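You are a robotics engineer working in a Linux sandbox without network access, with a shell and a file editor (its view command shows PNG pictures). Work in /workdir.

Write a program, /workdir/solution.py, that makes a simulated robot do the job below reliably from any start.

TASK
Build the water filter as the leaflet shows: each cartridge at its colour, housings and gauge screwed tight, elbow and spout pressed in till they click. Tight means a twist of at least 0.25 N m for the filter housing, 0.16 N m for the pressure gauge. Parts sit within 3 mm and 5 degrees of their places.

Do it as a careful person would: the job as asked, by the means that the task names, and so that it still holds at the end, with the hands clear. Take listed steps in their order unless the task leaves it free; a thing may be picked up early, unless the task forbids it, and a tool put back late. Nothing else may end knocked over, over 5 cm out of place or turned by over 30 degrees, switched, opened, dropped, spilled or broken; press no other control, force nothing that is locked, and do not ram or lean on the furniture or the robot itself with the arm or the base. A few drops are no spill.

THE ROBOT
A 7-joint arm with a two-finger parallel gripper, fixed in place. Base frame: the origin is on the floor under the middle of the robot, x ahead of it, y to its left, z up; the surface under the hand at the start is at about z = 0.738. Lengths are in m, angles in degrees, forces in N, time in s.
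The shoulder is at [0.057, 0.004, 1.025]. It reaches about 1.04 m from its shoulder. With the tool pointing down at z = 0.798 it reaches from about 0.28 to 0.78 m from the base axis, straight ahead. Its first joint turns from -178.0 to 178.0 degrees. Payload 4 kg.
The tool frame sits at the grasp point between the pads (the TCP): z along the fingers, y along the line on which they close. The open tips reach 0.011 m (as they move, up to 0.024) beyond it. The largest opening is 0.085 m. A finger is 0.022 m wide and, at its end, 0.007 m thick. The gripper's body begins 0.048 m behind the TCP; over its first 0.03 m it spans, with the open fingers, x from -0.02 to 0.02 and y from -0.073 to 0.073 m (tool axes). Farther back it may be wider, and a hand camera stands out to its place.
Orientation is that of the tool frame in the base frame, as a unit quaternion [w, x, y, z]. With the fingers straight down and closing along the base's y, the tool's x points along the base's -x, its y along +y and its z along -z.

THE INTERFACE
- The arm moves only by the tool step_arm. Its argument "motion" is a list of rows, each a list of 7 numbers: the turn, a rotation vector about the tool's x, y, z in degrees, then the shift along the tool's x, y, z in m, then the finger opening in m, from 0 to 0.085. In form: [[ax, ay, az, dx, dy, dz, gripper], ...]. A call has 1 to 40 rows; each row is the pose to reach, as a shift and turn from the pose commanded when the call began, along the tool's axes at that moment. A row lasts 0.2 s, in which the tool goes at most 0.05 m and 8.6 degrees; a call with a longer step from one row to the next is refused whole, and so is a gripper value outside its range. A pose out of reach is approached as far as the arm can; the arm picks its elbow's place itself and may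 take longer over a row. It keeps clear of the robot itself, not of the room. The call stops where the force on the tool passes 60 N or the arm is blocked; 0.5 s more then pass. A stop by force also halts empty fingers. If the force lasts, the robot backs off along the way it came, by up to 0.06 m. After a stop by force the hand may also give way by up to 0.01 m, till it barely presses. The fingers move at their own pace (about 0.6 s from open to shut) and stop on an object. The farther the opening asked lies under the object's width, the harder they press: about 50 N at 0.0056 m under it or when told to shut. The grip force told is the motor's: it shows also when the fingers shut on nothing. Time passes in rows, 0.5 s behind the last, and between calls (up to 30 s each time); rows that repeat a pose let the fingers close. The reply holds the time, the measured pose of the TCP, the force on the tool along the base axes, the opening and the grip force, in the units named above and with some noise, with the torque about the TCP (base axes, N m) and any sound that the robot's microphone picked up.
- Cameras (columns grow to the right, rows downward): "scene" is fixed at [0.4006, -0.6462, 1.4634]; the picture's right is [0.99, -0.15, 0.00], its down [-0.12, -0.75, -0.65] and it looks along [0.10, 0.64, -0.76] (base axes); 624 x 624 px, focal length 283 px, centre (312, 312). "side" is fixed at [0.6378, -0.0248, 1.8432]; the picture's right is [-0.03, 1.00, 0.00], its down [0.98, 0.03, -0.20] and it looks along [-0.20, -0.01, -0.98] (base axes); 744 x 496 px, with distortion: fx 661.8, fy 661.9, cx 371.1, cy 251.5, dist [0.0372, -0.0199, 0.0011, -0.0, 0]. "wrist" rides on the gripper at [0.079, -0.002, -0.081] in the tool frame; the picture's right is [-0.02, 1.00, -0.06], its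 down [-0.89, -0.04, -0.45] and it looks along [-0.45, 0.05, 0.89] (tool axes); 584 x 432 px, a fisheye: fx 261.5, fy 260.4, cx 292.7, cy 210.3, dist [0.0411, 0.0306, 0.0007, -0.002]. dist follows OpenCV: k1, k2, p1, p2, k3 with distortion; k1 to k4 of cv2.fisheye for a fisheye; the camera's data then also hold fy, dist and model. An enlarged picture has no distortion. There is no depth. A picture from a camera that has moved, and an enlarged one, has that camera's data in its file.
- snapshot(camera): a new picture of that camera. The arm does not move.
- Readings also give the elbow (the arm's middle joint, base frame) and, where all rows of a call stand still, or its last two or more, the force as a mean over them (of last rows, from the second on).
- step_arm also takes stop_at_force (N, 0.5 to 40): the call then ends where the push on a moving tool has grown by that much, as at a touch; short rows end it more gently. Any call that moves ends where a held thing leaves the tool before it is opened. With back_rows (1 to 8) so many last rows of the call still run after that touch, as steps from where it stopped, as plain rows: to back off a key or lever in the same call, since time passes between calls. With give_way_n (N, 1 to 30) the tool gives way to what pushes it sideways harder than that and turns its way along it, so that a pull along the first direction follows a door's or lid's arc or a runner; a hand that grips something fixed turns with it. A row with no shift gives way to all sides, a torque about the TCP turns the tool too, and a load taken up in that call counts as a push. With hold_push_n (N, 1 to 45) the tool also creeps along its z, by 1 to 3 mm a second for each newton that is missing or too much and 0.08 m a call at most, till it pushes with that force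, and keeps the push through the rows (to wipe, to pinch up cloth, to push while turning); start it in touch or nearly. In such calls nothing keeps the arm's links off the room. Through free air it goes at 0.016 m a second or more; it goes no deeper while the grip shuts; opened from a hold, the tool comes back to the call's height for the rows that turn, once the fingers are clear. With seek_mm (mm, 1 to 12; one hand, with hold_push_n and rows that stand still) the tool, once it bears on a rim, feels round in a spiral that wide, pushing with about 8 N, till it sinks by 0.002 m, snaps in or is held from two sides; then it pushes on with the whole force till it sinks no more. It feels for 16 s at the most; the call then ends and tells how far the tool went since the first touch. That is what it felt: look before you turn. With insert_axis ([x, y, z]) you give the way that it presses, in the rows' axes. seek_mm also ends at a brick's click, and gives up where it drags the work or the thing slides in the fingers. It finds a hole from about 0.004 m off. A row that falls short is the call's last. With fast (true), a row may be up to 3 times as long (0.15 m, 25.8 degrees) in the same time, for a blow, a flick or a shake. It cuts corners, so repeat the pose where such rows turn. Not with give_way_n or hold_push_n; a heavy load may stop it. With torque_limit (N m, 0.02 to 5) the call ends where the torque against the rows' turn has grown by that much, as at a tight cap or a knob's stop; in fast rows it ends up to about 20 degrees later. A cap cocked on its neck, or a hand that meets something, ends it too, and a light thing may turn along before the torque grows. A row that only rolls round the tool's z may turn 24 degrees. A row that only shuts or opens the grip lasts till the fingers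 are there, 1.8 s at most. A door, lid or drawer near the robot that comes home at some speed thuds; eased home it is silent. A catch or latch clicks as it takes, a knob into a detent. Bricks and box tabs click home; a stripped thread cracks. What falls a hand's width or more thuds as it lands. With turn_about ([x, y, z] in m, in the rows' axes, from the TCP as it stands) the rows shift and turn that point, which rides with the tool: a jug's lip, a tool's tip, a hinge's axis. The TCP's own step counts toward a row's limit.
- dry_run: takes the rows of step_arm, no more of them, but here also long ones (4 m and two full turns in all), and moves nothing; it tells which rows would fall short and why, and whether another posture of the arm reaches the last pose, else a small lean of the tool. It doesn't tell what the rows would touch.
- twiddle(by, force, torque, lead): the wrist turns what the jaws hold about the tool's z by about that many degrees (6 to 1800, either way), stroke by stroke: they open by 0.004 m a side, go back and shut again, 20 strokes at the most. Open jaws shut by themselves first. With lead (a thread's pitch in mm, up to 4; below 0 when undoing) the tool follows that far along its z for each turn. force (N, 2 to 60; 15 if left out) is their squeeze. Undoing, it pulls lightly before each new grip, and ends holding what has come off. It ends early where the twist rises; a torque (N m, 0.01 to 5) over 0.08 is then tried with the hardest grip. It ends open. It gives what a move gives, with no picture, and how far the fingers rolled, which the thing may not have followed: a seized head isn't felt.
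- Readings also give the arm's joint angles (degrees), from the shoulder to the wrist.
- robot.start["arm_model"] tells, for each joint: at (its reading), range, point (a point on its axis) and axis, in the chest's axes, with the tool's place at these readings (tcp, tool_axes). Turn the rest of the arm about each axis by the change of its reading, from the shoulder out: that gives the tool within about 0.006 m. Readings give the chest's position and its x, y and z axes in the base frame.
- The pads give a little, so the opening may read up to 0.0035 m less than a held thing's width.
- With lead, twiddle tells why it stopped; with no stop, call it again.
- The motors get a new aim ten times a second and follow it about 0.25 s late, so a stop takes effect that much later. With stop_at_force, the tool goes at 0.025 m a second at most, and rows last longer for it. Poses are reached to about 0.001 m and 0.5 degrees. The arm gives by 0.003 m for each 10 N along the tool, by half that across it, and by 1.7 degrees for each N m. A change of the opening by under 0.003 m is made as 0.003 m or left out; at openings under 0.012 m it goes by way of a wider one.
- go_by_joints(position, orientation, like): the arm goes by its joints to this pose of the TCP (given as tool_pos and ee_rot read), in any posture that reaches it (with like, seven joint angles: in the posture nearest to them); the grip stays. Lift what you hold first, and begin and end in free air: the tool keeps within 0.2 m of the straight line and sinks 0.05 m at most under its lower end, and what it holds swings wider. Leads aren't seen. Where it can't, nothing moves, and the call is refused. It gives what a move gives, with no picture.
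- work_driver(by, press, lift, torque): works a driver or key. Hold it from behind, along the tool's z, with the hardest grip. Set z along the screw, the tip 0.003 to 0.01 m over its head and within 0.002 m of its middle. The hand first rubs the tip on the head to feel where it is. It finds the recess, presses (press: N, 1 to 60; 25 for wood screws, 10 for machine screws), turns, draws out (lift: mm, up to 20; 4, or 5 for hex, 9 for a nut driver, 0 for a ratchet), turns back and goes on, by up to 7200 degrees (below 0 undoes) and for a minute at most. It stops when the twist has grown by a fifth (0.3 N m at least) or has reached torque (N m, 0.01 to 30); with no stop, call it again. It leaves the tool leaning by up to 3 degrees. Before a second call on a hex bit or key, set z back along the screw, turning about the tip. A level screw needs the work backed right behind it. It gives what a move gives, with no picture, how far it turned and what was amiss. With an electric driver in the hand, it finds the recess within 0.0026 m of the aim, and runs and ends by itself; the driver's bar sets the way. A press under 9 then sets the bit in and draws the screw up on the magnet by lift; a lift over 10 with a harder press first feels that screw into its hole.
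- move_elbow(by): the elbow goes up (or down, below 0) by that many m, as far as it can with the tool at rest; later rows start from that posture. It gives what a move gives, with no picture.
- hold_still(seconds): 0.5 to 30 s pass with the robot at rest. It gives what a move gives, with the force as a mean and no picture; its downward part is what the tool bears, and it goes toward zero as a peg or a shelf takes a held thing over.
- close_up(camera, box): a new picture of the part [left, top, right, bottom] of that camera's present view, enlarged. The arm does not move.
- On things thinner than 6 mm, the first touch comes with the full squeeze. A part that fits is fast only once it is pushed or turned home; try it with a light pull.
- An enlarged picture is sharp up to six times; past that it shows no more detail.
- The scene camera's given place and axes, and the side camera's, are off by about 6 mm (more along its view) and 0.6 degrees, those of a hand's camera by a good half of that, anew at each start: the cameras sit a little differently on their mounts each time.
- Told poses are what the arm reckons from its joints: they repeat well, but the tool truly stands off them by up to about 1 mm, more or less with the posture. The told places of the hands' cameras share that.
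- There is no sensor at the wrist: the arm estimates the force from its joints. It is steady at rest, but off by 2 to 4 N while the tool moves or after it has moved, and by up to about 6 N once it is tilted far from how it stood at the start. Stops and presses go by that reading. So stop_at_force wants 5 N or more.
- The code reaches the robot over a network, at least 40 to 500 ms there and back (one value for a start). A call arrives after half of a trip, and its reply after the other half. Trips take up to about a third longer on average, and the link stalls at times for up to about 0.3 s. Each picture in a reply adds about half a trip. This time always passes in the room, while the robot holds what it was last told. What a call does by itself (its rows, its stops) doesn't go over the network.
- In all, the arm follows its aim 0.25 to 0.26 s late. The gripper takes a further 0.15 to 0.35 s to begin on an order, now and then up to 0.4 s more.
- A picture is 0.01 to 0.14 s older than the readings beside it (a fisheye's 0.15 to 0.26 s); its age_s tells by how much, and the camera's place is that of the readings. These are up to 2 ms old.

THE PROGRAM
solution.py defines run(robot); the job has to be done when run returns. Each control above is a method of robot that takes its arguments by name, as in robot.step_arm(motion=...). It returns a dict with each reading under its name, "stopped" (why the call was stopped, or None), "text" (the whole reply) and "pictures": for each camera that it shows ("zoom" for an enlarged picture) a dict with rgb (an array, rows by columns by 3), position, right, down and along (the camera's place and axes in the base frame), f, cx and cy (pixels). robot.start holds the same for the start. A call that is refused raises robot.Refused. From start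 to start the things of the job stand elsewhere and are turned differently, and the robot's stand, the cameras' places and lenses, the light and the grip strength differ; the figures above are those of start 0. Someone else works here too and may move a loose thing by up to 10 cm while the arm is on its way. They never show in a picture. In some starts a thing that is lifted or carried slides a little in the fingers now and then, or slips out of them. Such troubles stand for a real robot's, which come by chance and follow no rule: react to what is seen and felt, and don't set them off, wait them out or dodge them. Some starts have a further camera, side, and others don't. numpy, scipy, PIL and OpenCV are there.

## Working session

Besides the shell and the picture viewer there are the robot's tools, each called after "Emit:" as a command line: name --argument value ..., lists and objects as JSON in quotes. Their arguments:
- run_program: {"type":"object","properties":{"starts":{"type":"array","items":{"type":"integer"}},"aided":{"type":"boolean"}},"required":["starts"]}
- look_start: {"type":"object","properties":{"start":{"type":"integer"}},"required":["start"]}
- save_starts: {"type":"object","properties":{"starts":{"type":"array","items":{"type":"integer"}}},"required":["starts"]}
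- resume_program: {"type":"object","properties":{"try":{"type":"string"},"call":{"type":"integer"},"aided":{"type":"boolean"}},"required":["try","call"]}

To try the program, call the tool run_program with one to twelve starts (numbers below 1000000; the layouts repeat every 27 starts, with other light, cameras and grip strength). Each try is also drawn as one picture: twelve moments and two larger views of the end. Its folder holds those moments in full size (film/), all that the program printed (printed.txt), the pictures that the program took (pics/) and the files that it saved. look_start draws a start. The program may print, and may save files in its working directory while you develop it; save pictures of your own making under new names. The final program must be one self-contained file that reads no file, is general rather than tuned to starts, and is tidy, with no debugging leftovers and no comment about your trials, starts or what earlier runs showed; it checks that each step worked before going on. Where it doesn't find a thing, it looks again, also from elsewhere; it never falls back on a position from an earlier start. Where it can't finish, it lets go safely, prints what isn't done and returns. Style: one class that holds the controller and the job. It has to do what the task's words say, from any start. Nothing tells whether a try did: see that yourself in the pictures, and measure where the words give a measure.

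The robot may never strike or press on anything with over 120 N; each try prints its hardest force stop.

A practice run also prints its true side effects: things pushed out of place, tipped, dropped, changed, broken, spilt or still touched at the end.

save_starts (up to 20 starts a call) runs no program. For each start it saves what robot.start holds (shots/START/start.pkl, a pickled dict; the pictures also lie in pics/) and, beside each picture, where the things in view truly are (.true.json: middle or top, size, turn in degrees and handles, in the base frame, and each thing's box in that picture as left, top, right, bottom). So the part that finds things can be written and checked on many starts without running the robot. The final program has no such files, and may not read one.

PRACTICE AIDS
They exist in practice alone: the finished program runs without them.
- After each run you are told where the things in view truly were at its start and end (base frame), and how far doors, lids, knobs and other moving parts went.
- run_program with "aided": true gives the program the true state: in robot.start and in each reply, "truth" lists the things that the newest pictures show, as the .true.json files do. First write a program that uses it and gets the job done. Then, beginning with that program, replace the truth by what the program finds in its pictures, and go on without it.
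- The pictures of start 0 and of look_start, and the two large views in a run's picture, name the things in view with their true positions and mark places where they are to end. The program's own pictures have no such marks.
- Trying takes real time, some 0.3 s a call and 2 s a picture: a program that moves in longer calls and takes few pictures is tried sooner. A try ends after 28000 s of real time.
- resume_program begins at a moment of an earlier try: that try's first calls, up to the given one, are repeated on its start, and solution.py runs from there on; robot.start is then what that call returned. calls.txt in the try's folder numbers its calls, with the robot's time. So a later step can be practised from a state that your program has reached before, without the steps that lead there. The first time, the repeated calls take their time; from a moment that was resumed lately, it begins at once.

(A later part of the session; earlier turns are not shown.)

Emit:
run_program --starts '[1073,1075,1076,1077,1078,1079]'

```text
start 1073: the program ran to its end; ended at 2792 s after 1596 calls; force stops 0; side effects: none; picture: runs/051_start1073/film.png
truly, at the start (base frame, m): filter base middle [0.531, 0.146, 0.773], turned -116.0 degrees; sealing ring middle [0.517, 0.426, 0.76], turned 71.0 degrees; white cartridge middle [0.626, 0.472, 0.793], turned -13.0 degrees; sealing ring middle [0.599, 0.398, 0.76], turned -129.0 degrees; black cartridge middle [0.399, 0.498, 0.793], turned -92.0 degrees; sealing ring middle [0.681, 0.37, 0.76], turned 71.0 degrees; orange cartridge middle [0.379, 0.41, 0.793], turned 5.0 degrees; filter housing middle [0.424, -0.079, 0.771], turned 70.0 degrees; filter housing middle [0.562, -0.091, 0.771], turned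 61.0 degrees; filter housing middle [0.7, -0.041, 0.771], turned -175.0 degrees; pressure gauge middle [0.697, -0.335, 0.762], turned -75.0 degrees; inlet elbow middle [0.523, -0.316, 0.75], turned 153.0 degrees; swan-neck spout middle [0.738, -0.23, 0.831], turned 28.0 degrees
truly, at the end (base frame, m): filter base middle [0.549, 0.143, 0.773], turned -123.0 degrees; sealing ring middle [0.579, 0.124, 0.779], turned 42.0 degrees; white cartridge middle [0.634, 0.209, 0.828], turned -100.0 degrees; sealing ring middle [0.634, 0.21, 0.779], turned 110.0 degrees; black cartridge middle [0.579, 0.124, 0.828], turned -135.0 degrees; sealing ring middle [0.524, 0.037, 0.779], turned 98.0 degrees; orange cartridge middle [0.524, 0.038, 0.828], turned -48.0 degrees; filter housing middle [0.524, 0.038, 0.848], turned -176.0 degrees; filter housing middle [0.634, 0.209, 0.848], turned 57.0 degrees; filter housing middle [0.579, 0.124, 0.848], turned 36.0 degrees; pressure gauge middle [0.538, 0.211, 0.803], turned 95.0 degrees; inlet elbow middle [0.587, 0.287, 0.802], turned -123.0 degrees; swan-neck spout middle [0.766, -0.152, 0.751], turned -46.0 degrees
Setback: the fingers met something on their way to the ring
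The housing is tight at 0.73 N m.
The housing is tight at 0.82 N m.
The housing is tight at 0.79 N m.
The gauge is tight at 0.91 N m.
Setback: the elbow doesn't go in
The elbow clicked.
Setback: the spout isn't where it was seen
Setback: the spout isn't where it was seen
Setback: the spout isn't where it was seen
Setback: the spout isn't where it was seen
Setback: the spout isn't where it was seen
Setback: the spout isn't where it was seen
Not done: spout

start 1075: the program ran to its end; ended at 1832 s after 814 calls; force stops 0; side effects: none; picture: runs/051_start1075/film.png
truly, at the start (base frame, m): filter base middle [0.585, 0.067, 0.77], turned -50.0 degrees; sealing ring middle [0.468, 0.312, 0.76], turned -91.0 degrees; white cartridge middle [0.674, 0.497, 0.789], turned 9.0 degrees; sealing ring middle [0.556, 0.313, 0.76], turned -87.0 degrees; black cartridge middle [0.541, 0.418, 0.789], turned 56.0 degrees; sealing ring middle [0.649, 0.311, 0.76], turned 89.0 degrees; orange cartridge middle [0.815, 0.18, 0.789], turned 88.0 degrees; filter housing middle [0.422, -0.158, 0.768], turned 102.0 degrees; filter housing middle [0.543, -0.218, 0.768], turned -170.0 degrees; filter housing middle [0.686, -0.14, 0.768], turned 52.0 degrees; pressure gauge middle [0.588, -0.417, 0.761], turned -162.0 degrees; inlet elbow middle [0.525, -0.351, 0.749], turned -86.0 degrees; swan-neck spout middle [0.682, -0.335, 0.823], turned -2.0 degrees; seal rest middle [0.557, 0.312, 0.75], turned -89.0 degrees
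truly, at the end (base frame, m): filter base middle [0.584, 0.066, 0.77], turned -50.0 degrees; sealing ring middle [0.549, 0.157, 0.776], turned -114.0 degrees; white cartridge middle [0.55, 0.157, 0.82], turned -77.0 degrees; sealing ring middle [0.608, 0.086, 0.776], turned -103.0 degrees; black cartridge middle [0.609, 0.087, 0.82], turned 20.0 degrees; sealing ring middle [0.668, 0.015, 0.776], turned 56.0 degrees; orange cartridge middle [0.668, 0.015, 0.82], turned 3.0 degrees; filter housing middle [0.609, 0.086, 0.838], turned -152.0 degrees; filter housing middle [0.668, 0.015, 0.838], turned -166.0 degrees; filter housing middle [0.55, 0.158, 0.838], turned 86.0 degrees; pressure gauge middle [0.522, 0.075, 0.798], turned -35.0 degrees; inlet elbow middle [0.469, 0.139, 0.797], turned -51.0 degrees; swan-neck spout middle [0.608, -0.067, 0.849], turned -51.0 degrees
The housing is tight at 0.79 N m.
The housing is tight at 1.10 N m.
The housing is tight at 0.50 N m.
The gauge is tight at 0.34 N m.
The elbow clicked.
The spout clicked.
The filter is built.

start 1076: the program ran to its end; ended at 1654 s after 776 calls; force stops 0; side effects: none; picture: runs/051_start1076/film.png
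truly, at the start (base frame, m): filter base middle [0.528, 0.054, 0.766], turned -89.0 degrees; sealing ring middle [0.541, 0.269, 0.752], turned -49.0 degrees; white cartridge middle [0.471, 0.35, 0.787], turned 85.0 degrees; sealing ring middle [0.628, 0.277, 0.752], turned 92.0 degrees; black cartridge middle [0.782, 0.246, 0.787], turned 70.0 degrees; sealing ring middle [0.715, 0.286, 0.752], turned -88.0 degrees; orange cartridge middle [0.618, 0.391, 0.787], turned 174.0 degrees; filter housing middle [0.436, -0.211, 0.764], turned -170.0 degrees; filter housing middle [0.589, -0.205, 0.803], turned -62.0 degrees; filter housing middle [0.699, -0.136, 0.764], turned -153.0 degrees; pressure gauge middle [0.631, -0.313, 0.77], turned 85.0 degrees; inlet elbow middle [0.555, -0.382, 0.742], turned 92.0 degrees; swan-neck spout middle [0.722, -0.343, 0.826], turned 1.0 degrees
truly, at the end (base frame, m): filter base middle [0.526, 0.053, 0.766], turned -89.0 degrees; sealing ring middle [0.561, 0.159, 0.772], turned -38.0 degrees; white cartridge middle [0.561, 0.158, 0.823], turned 59.0 degrees; sealing ring middle [0.563, 0.053, 0.772], turned 64.0 degrees; black cartridge middle [0.563, 0.054, 0.823], turned -163.0 degrees; sealing ring middle [0.564, -0.052, 0.772], turned -37.0 degrees; orange cartridge middle [0.564, -0.051, 0.823], turned 141.0 degrees; filter housing middle [0.564, -0.051, 0.843], turned 110.0 degrees; filter housing middle [0.563, 0.054, 0.843], turned 179.0 degrees; filter housing middle [0.561, 0.159, 0.843], turned -18.0 degrees; pressure gauge middle [0.478, 0.105, 0.797], turned 10.0 degrees; inlet elbow middle [0.477, 0.199, 0.796], turned -89.0 degrees; swan-neck spout middle [0.454, -0.082, 0.855], turned -89.0 degrees
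The housing is tight at 0.79 N m.
The housing is tight at 0.81 N m.
The housing is tight at 0.72 N m.
The gauge is tight at 0.49 N m.
The elbow clicked.
The spout clicked.
The filter is built.

start 1077: the program ran to its end; ended at 1659 s after 924 calls; force stops 0; side effects: none; picture: runs/051_start1077/film.png
truly, at the start (base frame, m): filter base middle [0.603, 0.203, 0.771], turned -89.0 degrees; sealing ring middle [0.38, 0.417, 0.76], turned 102.0 degrees; white cartridge middle [0.744, 0.447, 0.791], turned 105.0 degrees; sealing ring middle [0.476, 0.428, 0.76], turned -81.0 degrees; black cartridge middle [0.648, 0.481, 0.791], turned -164.0 degrees; sealing ring middle [0.568, 0.44, 0.76], turned -78.0 degrees; orange cartridge middle [0.384, 0.596, 0.791], turned -72.0 degrees; filter housing middle [0.435, 0.103, 0.769], turned 19.0 degrees; filter housing middle [0.56, -0.031, 0.769], turned 126.0 degrees; filter housing middle [0.743, -0.08, 0.769], turned -67.0 degrees; pressure gauge middle [0.631, -0.255, 0.761], turned 101.0 degrees; inlet elbow middle [0.397, -0.144, 0.749], turned 136.0 degrees; swan-neck spout middle [0.668, -0.164, 0.828], turned 10.0 degrees; fitting block middle [0.58, -0.149, 0.754], turned -80.0 degrees
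truly, at the end (base frame, m): filter base middle [0.601, 0.203, 0.771], turned -90.0 degrees; sealing ring middle [0.635, 0.303, 0.777], turned 83.0 degrees; white cartridge middle [0.636, 0.303, 0.825], turned -1.0 degrees; sealing ring middle [0.636, 0.203, 0.777], turned -109.0 degrees; black cartridge middle [0.636, 0.204, 0.825], turned -49.0 degrees; sealing ring middle [0.636, 0.105, 0.777], turned -129.0 degrees; orange cartridge middle [0.636, 0.104, 0.825], turned -113.0 degrees; filter housing middle [0.636, 0.203, 0.844], turned 55.0 degrees; filter housing middle [0.636, 0.303, 0.844], turned 83.0 degrees; filter housing middle [0.637, 0.104, 0.844], turned 146.0 degrees; pressure gauge middle [0.556, 0.253, 0.801], turned 16.0 degrees; inlet elbow middle [0.556, 0.342, 0.8], turned -90.0 degrees; swan-neck spout middle [0.532, 0.075, 0.855], turned -89.0 degrees
The housing is tight at 0.91 N m.
The housing is tight at 1.08 N m.
The housing is tight at 0.66 N m.
The gauge is tight at 0.41 N m.
The elbow clicked.
The spout clicked.
The filter is built.

start 1078: the program ran to its end; ended at 1703 s after 914 calls; force stops 0; side effects: none; picture: runs/051_start1078/film.png
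truly, at the start (base frame, m): filter base middle [0.513, 0.01, 0.761], turned -94.0 degrees; sealing ring middle [0.505, 0.237, 0.75], turned 80.0 degrees; white cartridge middle [0.731, 0.328, 0.781], turned 11.0 degrees; sealing ring middle [0.587, 0.222, 0.75], turned -123.0 degrees; black cartridge middle [0.654, 0.278, 0.781], turned -113.0 degrees; sealing ring middle [0.68, 0.2, 0.75], turned 63.0 degrees; orange cartridge middle [0.495, 0.34, 0.781], turned 100.0 degrees; filter housing middle [0.43, -0.23, 0.759], turned 163.0 degrees; filter housing middle [0.569, -0.255, 0.796], turned -100.0 degrees; filter housing middle [0.708, -0.245, 0.759], turned -134.0 degrees; pressure gauge middle [0.51, -0.422, 0.751], turned -174.0 degrees; inlet elbow middle [0.434, -0.394, 0.739], turned -123.0 degrees; swan-neck spout middle [0.594, -0.384, 0.817], turned -9.0 degrees; seal rest middle [0.588, 0.22, 0.74], turned -102.0 degrees
truly, at the end (base frame, m): filter base middle [0.512, 0.01, 0.761], turned -94.0 degrees; sealing ring middle [0.546, 0.008, 0.767], turned 52.0 degrees; white cartridge middle [0.552, 0.106, 0.814], turned 131.0 degrees; sealing ring middle [0.54, -0.089, 0.767], turned 162.0 degrees; black cartridge middle [0.546, 0.008, 0.814], turned -104.0 degrees; sealing ring middle [0.553, 0.105, 0.767], turned 60.0 degrees; orange cartridge middle [0.54, -0.089, 0.814], turned 76.0 degrees; filter housing middle [0.54, -0.09, 0.833], turned -33.0 degrees; filter housing middle [0.546, 0.008, 0.833], turned 49.0 degrees; filter housing middle [0.552, 0.106, 0.833], turned -156.0 degrees; pressure gauge middle [0.471, 0.062, 0.79], turned 75.0 degrees; inlet elbow middle [0.477, 0.15, 0.789], turned -94.0 degrees; swan-neck spout middle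 [0.435, -0.111, 0.844], turned -93.0 degrees
Setback: the cartridge slipped out of the fingers
The housing is tight at 0.70 N m.
The housing is tight at 0.70 N m.
Setback: the housing has moved
The housing is tight at 0.60 N m.
The gauge is tight at 0.72 N m.
The elbow clicked.
The spout clicked.
The filter is built.

start 1079: the program ran to its end; ended at 1740 s after 882 calls; force stops 0; side effects: none; picture: runs/051_start1079/film.png
truly, at the start (base frame, m): filter base middle [0.584, 0.17, 0.776], turned 108.0 degrees; sealing ring middle [0.476, 0.398, 0.763], turned -60.0 degrees; white cartridge middle [0.588, 0.551, 0.798], turned 106.0 degrees; sealing ring middle [0.569, 0.418, 0.763], turned -102.0 degrees; black cartridge middle [0.323, 0.497, 0.798], turned 157.0 degrees; sealing ring middle [0.663, 0.44, 0.763], turned 120.0 degrees; orange cartridge middle [0.398, 0.45, 0.798], turned -121.0 degrees; filter housing middle [0.351, -0.148, 0.774], turned -115.0 degrees; filter housing middle [0.493, -0.042, 0.774], turned -63.0 degrees; filter housing middle [0.628, -0.066, 0.774], turned 166.0 degrees; pressure gauge middle [0.553, -0.223, 0.765], turned -30.0 degrees; inlet elbow middle [0.431, -0.244, 0.752], turned -134.0 degrees; swan-neck spout middle [0.618, -0.185, 0.837], turned 3.0 degrees; fitting block middle [0.525, -0.158, 0.758], turned -87.0 degrees
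truly, at the end (base frame, m): filter base middle [0.583, 0.167, 0.776], turned 107.0 degrees; sealing ring middle [0.548, 0.155, 0.783], turned -77.0 degrees; white cartridge middle [0.58, 0.054, 0.834], turned -80.0 degrees; sealing ring middle [0.579, 0.053, 0.783], turned -138.0 degrees; black cartridge middle [0.548, 0.156, 0.834], turned 116.0 degrees; sealing ring middle [0.515, 0.259, 0.783], turned -157.0 degrees; orange cartridge middle [0.516, 0.258, 0.834], turned -140.0 degrees; filter housing middle [0.547, 0.156, 0.855], turned 62.0 degrees; filter housing middle [0.516, 0.258, 0.855], turned -119.0 degrees; filter housing middle [0.579, 0.054, 0.855], turned 175.0 degrees; pressure gauge middle [0.645, 0.13, 0.808], turned -170.0 degrees; inlet elbow middle [0.673, 0.039, 0.807], turned 107.0 degrees; swan-neck spout middle [0.615, 0.32, 0.867], turned 107.0 degrees; fitting block middle [0.525, -0.158, 0.758], turned -87.0 degrees
truly, parts that move: cream mailer left inner wall turns from 90 (shut) to 0 (open) degrees: 0 at the start, 0 to 0 on the way, 0 at the end
The housing is tight at 0.89 N m.
The housing is tight at 1.37 N m.
Setback: the housing has moved
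The housing is tight at 0.88 N m.
Setback: the gauge slipped out of the fingers
The gauge is tight at 0.32 N m.
The elbow clicked.
The spout clicked.
The filter is built.
```

```bash
cd /workdir; cat dev/sheet.py; ls runs/051_start1073; head -5 runs/051_start1073/calls.txt; ls runs/051_start1073/pics | wc -l
```

```text
# ./py dev/sheet.py RUN t0 t1 [size] : contact sheet of the zoom pictures between two robot times
import sys,glob,cv2,numpy as np
d=glob.glob(f'/workdir/runs/*start{sys.argv[1]}' if '_' not in sys.argv[1] else f'/workdir/runs/{sys.argv[1]}');d=sorted(d)[-1];t0,t1=map(float,sys.argv[2:4]);k=int(sys.argv[4]) if len(sys.argv)>4 else 150
P=sorted((int(p.split('/')[-1].split('_')[0]),p) for p in glob.glob(d+'/pics/*zoom.png'));I=[]
T=dict(zip([n for n,_ in P],[float(l.split()[1]) for l in open(d+'/calls.txt') if 'close_up' in l]))
for n,p in P:
    if t0<=T[n]<=t1:
        im=cv2.resize(cv2.imread(p),(k,k),interpolation=cv2.INTER_AREA)
        for w,c in((3,(0,0,0)),(1,(0,255,255))): cv2.putText(im,f'{n} {T[n]:.0f}s',(2,12),0,.4,c,w)
        I.append(im)
c=1200//k;I+=[I[0]*0]*(-len(I)%c);cv2.imwrite('/tmp/a.png',np.vstack([np.hstack(I[i:i+c]) for i in range(0,len(I),c)]));print(len(I))
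calls.txt
film
film.png
pics
printed.txt
solution.py
1 1.0 s step_arm
2 9.0 s go_by_joints
3 9.8 s step_arm
4 12.4 s go_by_joints
5 13.5 s hold_still
654
```

View /workdir/runs/051_start1073/film.png

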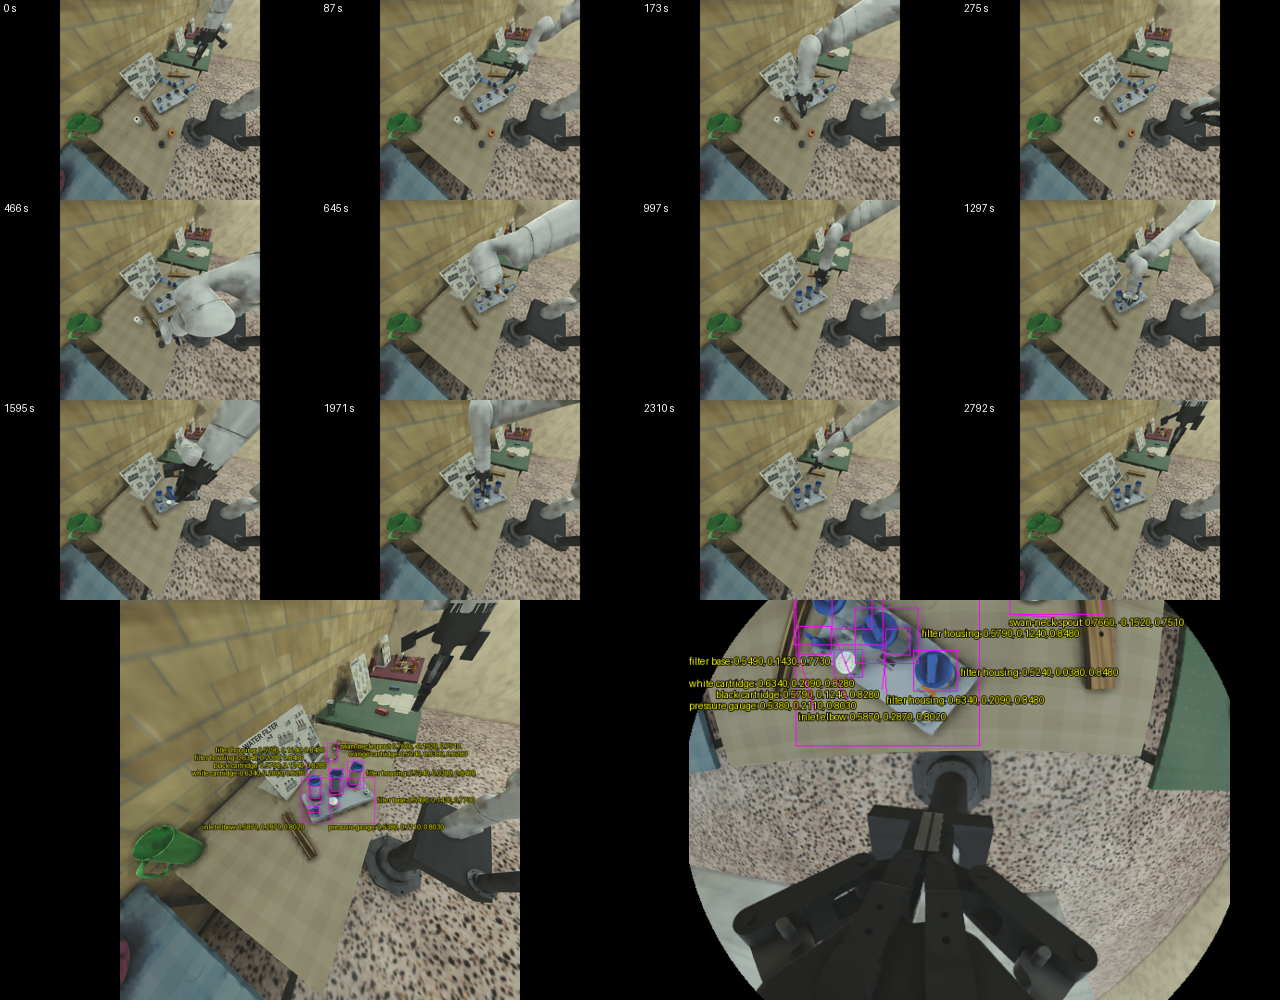

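```bash
cd /workdir && ./py dev/sheet.py 051_start1073 1380 2150 150 && cp /tmp/a.png dev/sheet.png
```

```text
48
```

View /workdir/dev/sheet.png

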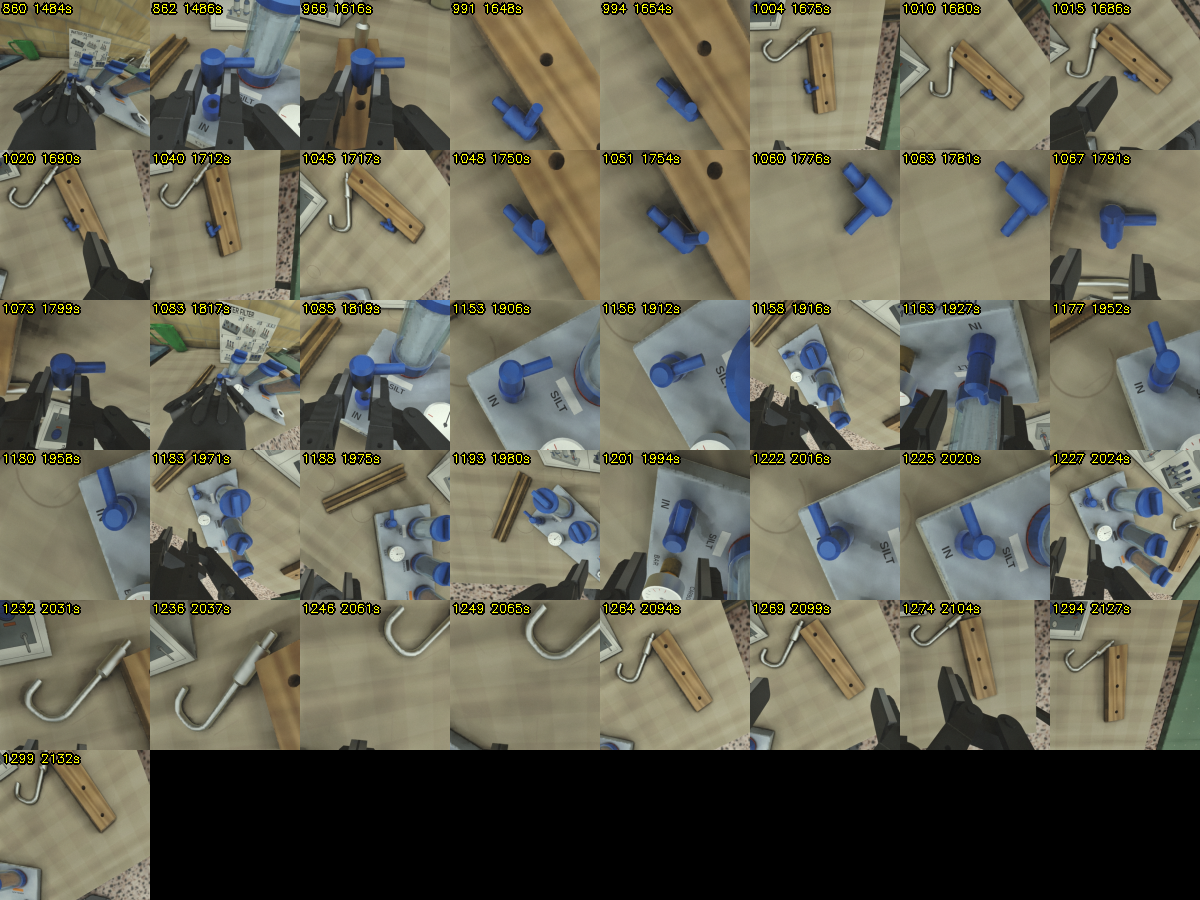

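```bash
cd /workdir && sed -n '845,1003p' runs/051_start1073/calls.txt | awk '{printf "%s:%s:%s ", $1,$2,substr($4,1,4)} END{print ""}'; ls runs/051_start1073/pics | grep png | sort -n | awk -F_ '$1>840 && $1<1005' | tr '\n' ' '; grep -v -E '^[0-9]+ [0-9.]+ s [a-z_]+$' runs/051_start1073/calls.txt | sed -n '1,5p'
cat > /tmp/t.py <<'EOF'
import cv2,numpy as np,glob,sys
d='/workdir/runs/051_start1073/pics/'
ns=sys.argv[1:]
I=[cv2.resize(cv2.imread(glob.glob(d+n+'_*.png')[0]),(400,400),interpolation=cv2.INTER_AREA) for n in ns]
for n,i in zip(ns,I): cv2.putText(i,n,(3,15),0,.6,(0,255,255),2)
I+=[I[0]*0]*(-len(I)%3)
cv2.imwrite('/workdir/dev/sheet.png',np.vstack([np.hstack(I[i:i+3]) for i in range(0,len(I),3)]))
EOF
cp /tmp/t.py dev/few.py
```

```text
845:1525.5:step 846:1527.1:step 847:1527.9:step 848:1529.4:step 849:1530.3:step 850:1531.8:step 851:1532.6:step 852:1533.8:step 853:1534.6:step 854:1536.2:step 855:1537.1:step 856:1538.6:step 857:1539.5:step 858:1541.2:step 859:1542.2:step 860:1543.8:step 861:1544.6:step 862:1546.2:step 863:1547.0:step 864:1548.5:step 865:1549.2:step 866:1550.7:step 867:1551.5:step 868:1553.2:step 869:1554.0:step 870:1555.6:step 871:1556.4:step 872:1557.8:step 873:1558.6:step 874:1560.1:step 875:1560.9:step 876:1562.5:step 877:1563.3:step 878:1564.6:step 879:1565.4:step 880:1567.1:step 881:1567.8:step 882:1569.5:step 883:1570.2:step 884:1572.0:step 885:1572.7:step 886:1574.4:step 887:1575.2:step 888:1576.9:step 889:1577.6:step 890:1579.1:step 891:1579.9:step 892:1581.4:step 893:1582.2:step 894:1583.6:step 895:1584.6:step 896:1586.0:go_b 897:1588.0:go_b 898:1590.0:go_b 899:1595.4:go_b 900:1596.5:hold 901:1596.5:snap 902:1599.0:go_b 903:1600.1:hold 904:1600.2:snap 905:1602.6:go_b 906:1603.7:hold 907:1603.8:snap 908:1605.5:hold 909:1611.2:go_b 910:1614.4:go_b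 911:1615.5:hold 912:1615.6:clos 913:1616.4:step 914:1618.2:step 915:1619.0:step 916:1620.4:step 917:1621.2:step 918:1622.5:step 919:1623.3:step 920:1624.7:step 921:1625.5:step 922:1626.8:step 923:1627.6:step 924:1629.0:step 925:1629.8:step 926:1631.1:step 927:1632.0:step 928:1634.0:step 929:1634.7:step 930:1636.8:step 931:1637.6:step 932:1638.5:step 933:1640.2:step 934:1641.4:go_b 935:1646.8:go_b 936:1647.9:hold 937:1648.0:clos 938:1652.5:go_b 939:1653.5:hold 940:1653.6:clos 941:1664.1:go_b 942:1665.7:step 943:1669.4:go_b 944:1670.5:hold 945:1670.5:snap 946:1673.0:go_b 947:1674.1:hold 948:1674.2:snap 949:1675.3:hold 950:1675.4:clos 951:1677.8:go_b 952:1678.9:hold 953:1679.0:snap 954:1680.1:hold 955:1680.2:clos 956:1683.6:go_b 957:1684.7:hold 958:1684.8:snap 959:1686.0:hold 960:1686.0:clos 961:1688.0:go_b 962:1689.0:hold 963:1689.1:snap 964:1690.3:hold 965:1690.4:clos 966:1692.2:go_b 967:1693.2:hold 968:1693.3:snap 969:1695.2:go_b 970:1696.3:hold 971:1696.4:snap 972:1698.3:go_b 973:1699.4:hold 974:1699.5:snap 975:1702.1:go_b 976:1703.2:hold 977:1703.3:snap 978:1705.6:go_b 979:1706.7:hold 980:1706.8:snap 981:1709.4:go_b 982:1710.5:hold 983:1710.5:snap 984:1711.7:hold 985:1711.8:clos 986:1714.4:go_b 987:1715.5:hold 988:1715.6:snap 989:1716.7:hold 990:1716.8:clos 991:1749.2:go_b 992:1750.3:hold 993:1750.3:clos 994:1753.1:go_b 995:1754.2:hold 996:1754.2:clos 997:1761.0:step 998:1763.0:go_b 999:1766.4:step 1000:1771.4:step 1001:1773.0:step 1002:1775.2:go_b 1003:1776.2:hold 
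849_wrist.png 852_wrist.png 855_wrist.png 860_zoom.png 862_zoom.png 955_wrist.png 958_wrist.png 961_wrist.png 966_zoom.png 991_zoom.png 994_zoom.png 999_wrist.png 1002_wrist.png 1004_zoom.png 
```

```bash
cd /workdir && ls runs/051_start1073/pics | grep png | sort -n | awk -F_ '$1>715 && $1<860' | tr '\n' ' '; ./py dev/few.py 862 955 958 961 966 999 1085 1073 1004
```

```text
725_zoom.png 728_zoom.png 730_zoom.png 734_zoom.png 737_zoom.png 741_zoom.png 747_zoom.png 754_zoom.png 756_zoom.png 849_wrist.png 852_wrist.png 855_wrist.png 
```

View /workdir/dev/sheet.png

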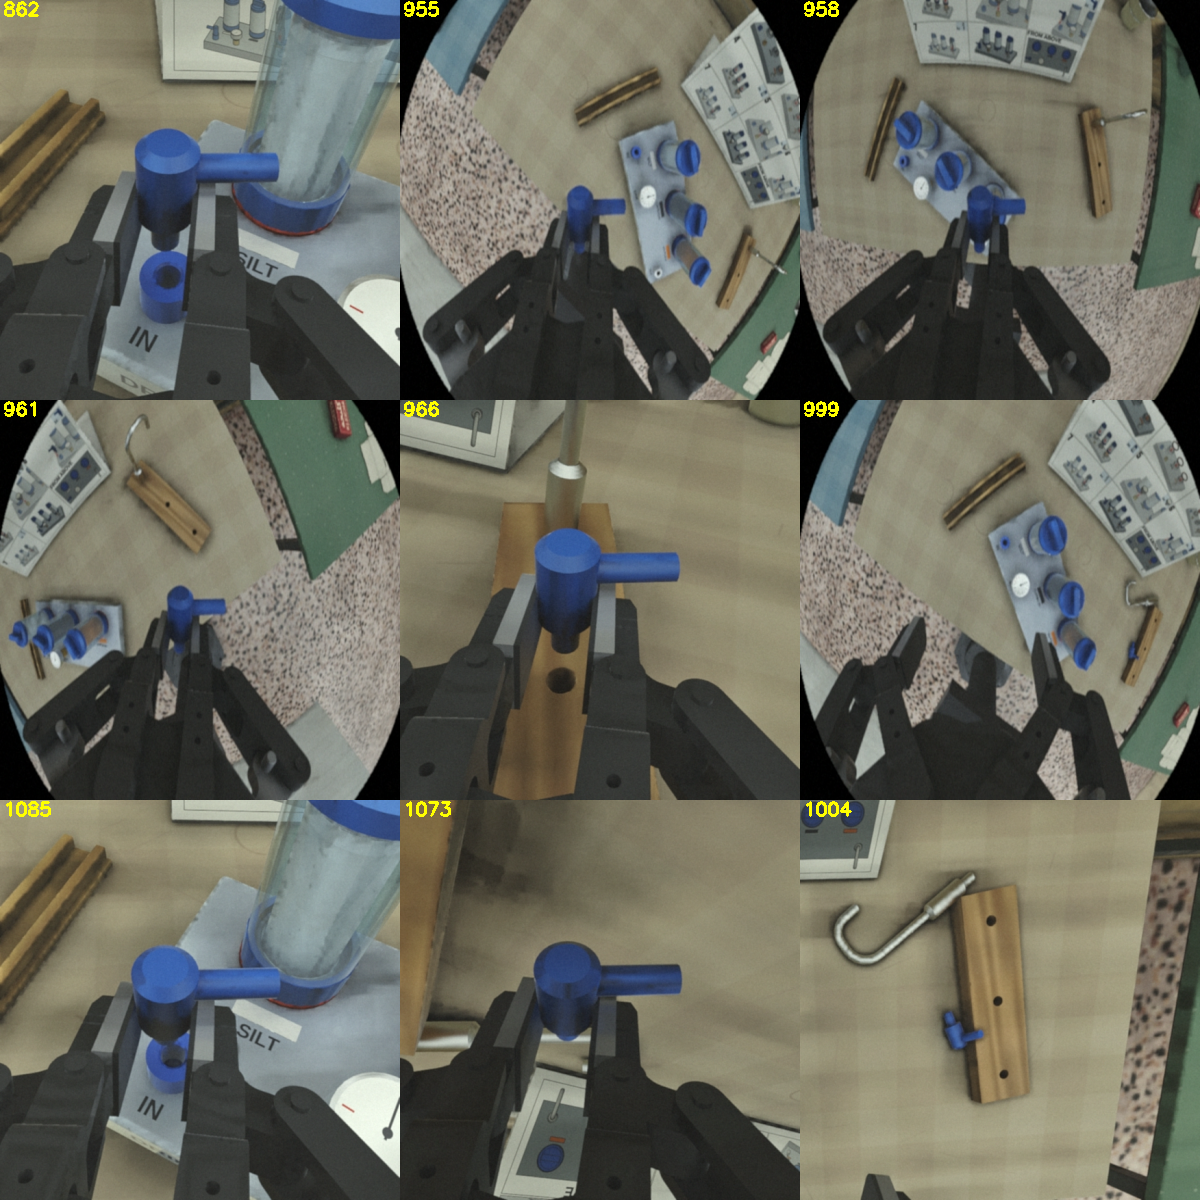

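```bash
cd /workdir; ./py dev/sheet.py 051_start1073 2130 2800 120 && cp /tmp/a.png dev/sheet.png; cat dev/wd.py | head -40
```

```text
70
from dv import *
exec(compile(open('/workdir/src/d_job.py').read(),'/workdir/src/d_job.py','exec'))
def W(s):
    j=FilterBuilder.__new__(FilterBuilder);vars(j).update(pickle.load(open(f'/workdir/dev/world{s}.pkl','rb')))
    for t in [j.base]+j.things: t.shape=make_thing(t.kind,t.pose,t.scale).shape
    j.failed_grips=[];j.waits=[];j.mirages=[];j.held=None;j.last_held_at=None
    return j
def why(j,p):
    print(p.kind,'at',(middle_of(p)*1e3).astype(int),'r',round(norm((middle_of(p)-SHOULDER)[:2]),2),'tilt',round(angle(p.pose[:3,2],Z)),'axis rel',round(wrap(heading(p.pose[:,2])-heading(middle_of(p)-SHOULDER))),'low',round((apply(p.pose,p.shape.cloud)[:,2].min()-j.table)*1e3,1),
      [(o.kind,int(distance_to(o,apply(p.pose,p.shape.skin)).min()*1e3)) for o in j.obstacles(but=p) if distance_to(o,apply(p.pose,p.shape.skin)).min()<.1])
    G=[j.plan_take(p,g) for g in grips_on(p,j.table)];seat=j.seat_for(p);SB=j.side_berths(p)
    for lean in sorted({g.family[0] for g in G}):
        H=[g for g in G if g.family[0]==lean];ok=[g for g in H if g.cost<np.inf]
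        print('  ',lean,len(H),'reach',sum(g.joints is not None for g in H),'ok',len(ok),[(g.family[1],round(g.cost,1),round(j.plan_put(p,g.local,g.width,[j.seat_berth(seat)]).cost,1),round(j.plan_put(p,g.local,g.width,SB).cost,1)) for g in sorted(ok,key=lambda g:g.cost)[:2]],end='')
        R=[g for g in H if g.joints is not None]
        if R and not ok:
            O=j.obstacles(but=p)+[p];C=[clearances(j.hand(g.width+.007),[g.tool@shift(-b*Z) for b in (0,.012,.025,.045)],O,j.table).min(1) for g in R];c=max(C,key=min)
            print([(n,round(x*1e3,1)) for n,x in zip(['table']+[o.kind for o in O],c) if x<.002],end='')
        print()
def plot(j,name='/tmp/a.png'):
    im=np.full((560,700,3),255,np.uint8)
    for t in sorted(j.obstacles(),key=lambda t:middle_of(t)[2]):
        for c in t.shape.corners:
            P=apply(t.pose,c);cv2.polylines(im,[cv2.convexHull(np.c_[420-P[:,1]*520,570-P[:,0]*520].astype(np.int32))],True,{'elbow':(0,0,255),'gauge':(255,0,0)}.get(t.kind,(0,0,0)))
    return im
def rundir(s): return sorted(glob.glob((f'/workdir/runs/*_start{s}' if '_' not in str(s) else f'/workdir/runs/{s}')+'/dev.pkl'))[-1][:-8]
def fits(s): return pickle.load(open(rundir(s)+'/dev.pkl','rb'))[1]
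def unslim(t,seats=()):
    x=make_thing(*t)
    if x.kind=='base':
        size=MM*x.scale;x.shape=make_shape(SHAPES['base']+[(None,apply(p,c*size)/size) for k,p in seats if p is not None for _,c in SHAPES[k]],x.scale)
    return x
def state(s,tag,k=-1):
    d=[f for f in fits(s) if f['tag']==tag][k];j=W(4);T=[unslim(t,d['seats']) for t in d['things']];j.base,j.things=T[0],T[1:]
    for x,(k,p) in zip(j.seats,d['seats']): x.part=p
    j.camera,j.table,j.table_area,j.reading=d['camera'],d['table'],d['area'],d['reading'];j.last_held_at=d.get('last');j.failed_grips=d.get('fails',[]);return j
def fitrec(s,i):
    import json
    f=[f for f in fits(s) if f.get('i')==i][0];P=sorted(glob.glob(rundir(s)+'/pics/*.png'),key=lambda p:int(p.split('/')[-1].split('_')[0]));P=[p for p in P if '/000_' not in p];views=[]
    for n,pose,tool,gap in f['views']:
```

View /workdir/dev/sheet.png

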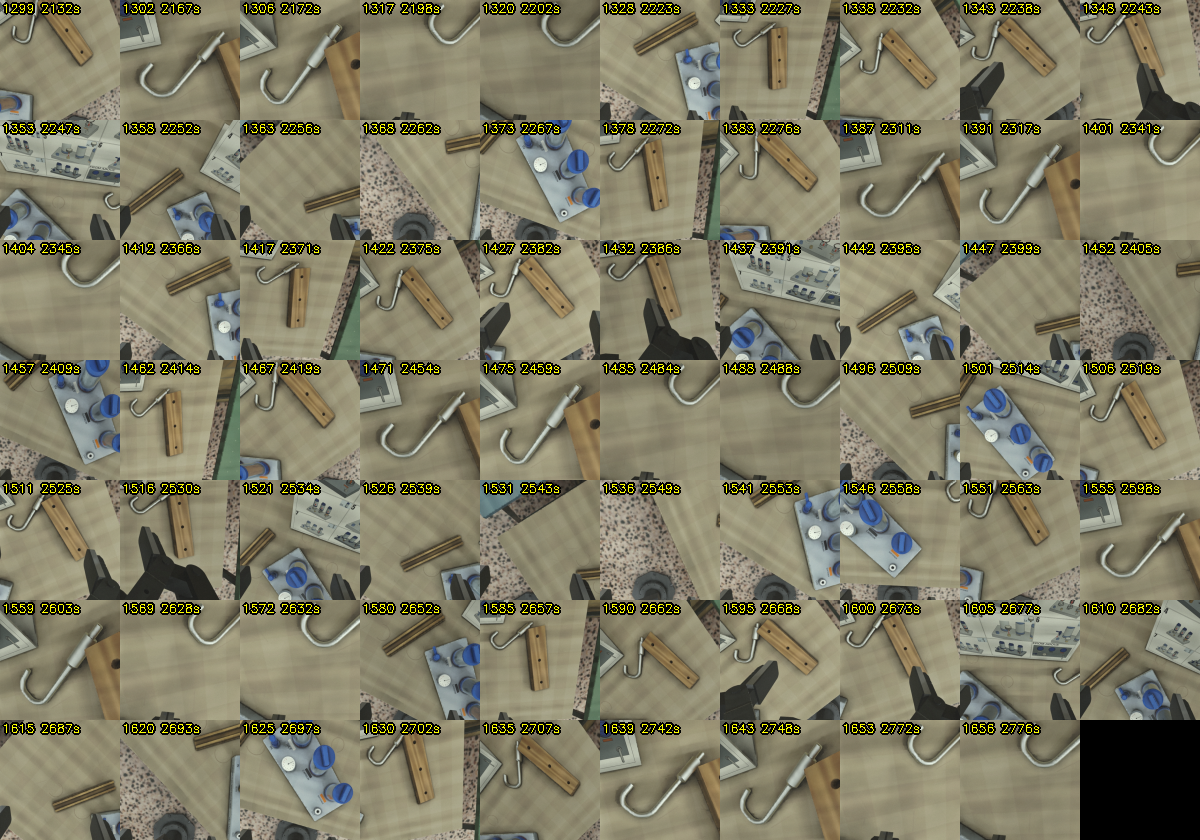

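```bash
cd /workdir; cat src/c_plan.py | sed -n '1,227p' | grep -v '^$' | sed -n '55,200p'; cat dev/push_test.py
```

```text
                  for side in (1, -1)]
    lowest, highest = JOINT_LIMITS.T
    return [joints for joints in np.array(found) if np.all((lowest < joints) & (joints < highest))]
def strain(joints):
    """How awkward a posture is: elbow swung aside, wrist twisted, joints near their limits."""
    margins = abs(JOINT_LIMITS - joints[:, None]).min(1)
    return abs(joints) @ (0, 0, 0.015, 0, 0.003, 0, 0.002) + np.exp(-margins / 8).sum()
def follow(joints, poses):
    """The postures that carry on from one through nearby poses, as far as there are any."""
    chain = [joints]
    for pose in poses:
        nearest = min(postures(pose), key=lambda other: norm(other - chain[-1]), default=None)
        if nearest is None or abs(nearest - chain[-1]).max() > 45:
            break
        chain.append(nearest)
    return chain[1:]
def easiest_posture(poses):
    """The posture at the first pose from which the others are reached most easily, and its strain."""
    chains = [[joints, *follow(joints, poses[1:])] for joints in postures(poses[0])]
    return min(((chain[0], max(map(strain, chain))) for chain in chains if len(chain) == len(poses)),
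               key=lambda option: option[1], default=(None, np.inf))
def raised(joints, height):
    """A posture like this one with the tool higher up; where the arm is too short for that, the shoulder lifts it."""
    if height <= 0:
        return joints
    straight_up = follow(joints, [shift(part * Z) @ tool_pose(joints) for part in (height / 2, height)])
    return straight_up[1] if len(straight_up) == 2 else raised(joints, height - 0.04) - (0, 3, 0, 0, 0, 0, 0)
def halfway(start, end):
    """A posture about midway between two, in which the wrist isn't stretched straight."""
    options = [start + share * (end - start) for share in (0.5, 0.35, 0.65)]
    return max(options, key=lambda joints: min(abs(joints[5]), 20))
def hops(start, end):
    """Cuts a move by the joints into pieces in which the tool neither dips nor swings wide."""
    track = np.array([tool_pose(joints)[:3, 3] for joints in np.linspace(start, end, 9)])
    dip = track[[0, -1], 2].min() - track[:, 2].min()
    if dip < 0.02 and norm(track - np.linspace(track[0], track[-1], 9)).max() < 0.13:
        return [end]
    return hops(start, halfway(start, end)) + hops(halfway(start, end), end)
def waypoints(start, goal):
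    """Postures that a path may lead through, each with a toll: drawn in, over the ends, and scattered round them."""
    middle, dice = halfway(start, goal), np.random.default_rng(0)
    points = [(np.r_[middle[0], shoulder, 0, 100, middle[4:]], 100 - shoulder) for shoulder in (32, 12)]
    for end in (start, goal):
        points += [(raised(end, height), 100 * height) for height in (0.05, 0.1, 0.16, 0.23, 0.32)]
        points += [(joints, 30) for joints in follow(end, [tool_pose(end) @ shift(-0.06 * Z)])]
        points += [((end + spread * dice.normal((0, -1, 0, 0, 0, 0, 0))).clip(*JOINT_LIMITS.T), 150)
                   for spread in np.geomspace(2, 30, 25)]
    return points
def find_path(start, goal, is_clear):
    """The legs of the shortest chain of postures that are all clear, or None; a leg is tested only when wanted."""
    passable = [(joints, toll) for joints, toll in waypoints(start, goal) if is_clear(joints, joints)]
    nodes, tolls = map(np.array, zip((start, 1), (goal, 1), *passable))
    lengths = norm((nodes - nodes[:, None]) * LEVERS / 3) + tolls
    while True:
        before, chain = dijkstra(lengths, indices=0, return_predecessors=True)[1], [1]
        if before[1] < 0:
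            return None
        while chain[0]:
            chain.insert(0, before[chain[0]])
        blocked = next(((a, b) for a, b in zip(chain, chain[1:]) if not is_clear(nodes[a], nodes[b])), None)
        if blocked is None:
            return list(zip(nodes[chain], nodes[chain[1:]]))
        lengths[blocked] = np.inf
def outreach(spheres, poses):
    """How near to the shoulder's upright axis the spheres get, and how far from it."""
    radii = np.array([norm((apply(pose, spheres[:, :3]) - SHOULDER)[:, :2]) for pose in poses])
    return (radii - spheres[:, 3]).min(), (radii + spheres[:, 3]).max()
def pad_points(gap):
    """Points on both finger pads, in the tool frame."""
    ys = [side * (gap / 2 / MM + depth) for side in (1, -1) for depth in (0, 7.5)]
    return box((-11, -5.5, 0, 5.5, 11), ys, tip_reach(gap) / MM - np.arange(0, 38, 6)) * MM
def hand_spheres(gap, camera):
    """The hand, its camera and the wrist as rows of x, y, z and radius in the tool frame."""
    half, tip = gap / 2 / MM, tip_reach(gap) / MM
    joint = (half + 26, tip - 50)
    links = [(8, np.linspace((half + 6, tip - 34), joint, 3)), (8, np.linspace(joint, (61, -75), 5)),
             (8, np.linspace((62, -85), (35, -90), 3)), (14, np.linspace((half + 8, tip - 46), (13, -80), 4))]
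    fingers = [(front * x, side * y, z, 8) for x, line in links for y, z in line
               for front in (1, -1) for side in (1, -1)]
    body = [(0, 15, -78, 24), (0, -15, -78, 24), (0, 0, -112, 44), (0, 0, -140, 46), (0, 0, -310, 60),
            *[(0, 0, z, 52) for z in range(-175, -300, -30)], *[(68, y, -147, 24) for y in (-30, 0, 30)],
            (55, 0, -110, 22), (*camera / MM, 30)]
    backs = [(*point, 0) for point in box((-7, 0, 7), (-half - 12.5, half + 12.5), tip - np.arange(9, 30, 6))]
    return np.vstack([np.pad(pad_points(gap), ((0, 0), (0, 1))), np.array(backs + fingers + body) * MM])
def clearances(spheres, poses, obstacles, table):
    """The least distance of the spheres, at each pose (columns), from the table and each obstacle (rows)."""
    points = np.array([apply(pose, spheres[:, :3]) for pose in poses])
    radii = np.broadcast_to(spheres[:, 3], points.shape[:2])
    rows = [(points[..., 2] - radii - table).min(1)]
    for thing in obstacles:
        room = (abs(apply(inverse(thing.pose), points) - thing.shape.middle) - thing.shape.half).max(-1) - radii
        near = room < ROOMY
        if near.any():
            room[near] = distance_to(thing, points[near]) - radii[near]
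        rows.append(room.min(1))
    return np.minimum(rows, ROOMY)
def crowding(spheres, poses, obstacles, table):
    """A cost that grows as the spheres come near things and is infinite where they touch."""
    room = clearances(spheres, poses, obstacles, table).min(1)
    return np.inf if room.min() < 0.3 * MM else 2 * np.exp(-room[1:] / 0.005).sum()
def grips_on(part, table):
    """All ways to take the part, each with the tool's pose in the part's frame."""
    upward = heading(part.pose[2, :3])
    for (index, style), roll in product(enumerate(GRIPS[part.kind]), (0, 180)):
        width = style.width * MM * part.scale
        for bearing in style.bearings or upward + np.arange(0, 360, 15):
            local = (turn(Z, bearing) @ shift(style.contact * MM * part.scale) @ style.frame @ HAND_DOWN @ turn(Z, roll)
                     @ shift((style.past * MM - tip_reach(width)) * Z))
            tool = part.pose @ local
            askew = abs(tool[2, 1]) - 0.4 * (part.kind == "ring")
            if tool[2, 2] < -0.2 and askew < 0.3:
                too_deep = max(0, table + 0.8 * MM - apply(tool, pad_points(width))[:, 2].min()) / -tool[2, 2]
                if too_deep < 4 * MM:
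                    yield Record(local=local @ shift(-too_deep * Z), width=width, family=(index, roll),
                                 cost=style.cost + too_deep / 0.005 + 4 * (askew > 0.2))
def regrip_strain(part):
    """How awkward it is to come at a lying part slantwise over its head."""
    over = shift(middle_of(part)) @ turn(Z, heading(part.pose[:, 2])) @ turn(Y, 45) @ shift(0.08 * Z) @ HAND_DOWN
    return min(3, *(easiest_posture([over @ turn(Z, roll)])[1] for roll in (0, 180)))
def hides_own_foot(part, eye):
    """Whether, from an eye in the part's frame, its foot lies behind the rest of it."""
    if part.kind == "spout":
        return angle(eye[:2], -Y[:2]) < 25
    return part.kind in ("cartridge", "housing") and norm(eye[:2]) < 0.055
def slant(tool):
    """A cost for the tool's lean from straight down."""
    return (angle(tool[:3, 2], -Z) / 60) ** 2
exec(open('/workdir/dev/wd.py').read())
def case(n):
    rng=np.random.default_rng(n);s=f'025_start{(55,56,59,60,62,64,65,68)[n%8]}';kind=list(PARTS)[n//8%6]
    N=[f for f in fits(s) if f['tag']=='next'];ks=[i for i,f in enumerate(N) if next(k for k,p in f['seats'] if p is None)==kind];k=int(rng.choice(ks[:3]))
    j=state(s,'next',k);j.seats=[x for x in j.seats if x.kind==kind]
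    for x,(kk,p) in zip(j.seats,[y for y in N[k]['seats'] if y[0]==kind]): x.part=p
    p=j.things_of(kind)[0];O=j.obstacles(but=p);A=attitudes(kind);A=A[1:] if kind in('housing','cartridge','gauge') else A
    p.colour=np.zeros(2)
    for x in j.seats: x.colour=np.zeros(2)
    while True:
        onbase=rng.random()<.05;xy=np.r_[rng.uniform((.3,-.45),(.85,.55)),0]
        if j.depth_in_area(xy)<-.02: continue
        p.pose=shift(xy)@resting(kind,turn(Z,rng.uniform(0,360))@A[rng.integers(len(A))],j.table+onbase*.034*j.base.scale,p.scale).pose
        if onbase and distance_to(j.base,(*middle_of(p)[:2],j.table+.02))>-.005: continue
        d=min(distance_to(o,apply(p.pose,p.shape.skin)+.004*Z*(kind=='ring')).min() for o in O)
        if 0<d<.012: return j,p,onbase
def f(n):
    j,p,onbase=case(n);t0=time.time();res=[]
    for i in range(4):
        if j.plan_transfer(p,[j.seat_berth(j.seat_for(p)),*j.side_berths(p)]).cost<np.inf: break
        g=j.plan_push(p)
        if g.cost==np.inf: res.append('stuck');break
        res.append(int(norm(g.shift)*1e3));p.pose=shift(g.shift)@p.pose
        if onbase and distance_to(j.base,(*middle_of(p)[:2],j.table+.02))>0: res.append('off');break
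    else: res.append('loop')
    return n,p.kind,onbase,res,round(time.time()-t0)
if __name__=='__main__':
    R=pmap(f,eval(sys.argv[1]))
    for kind in PARTS: print(kind,sum(r[1]==kind for r in R),[(r[0],'B'*r[2],*r[3],f'{r[4]}s') for r in R if r[1]==kind and r[3]])
```

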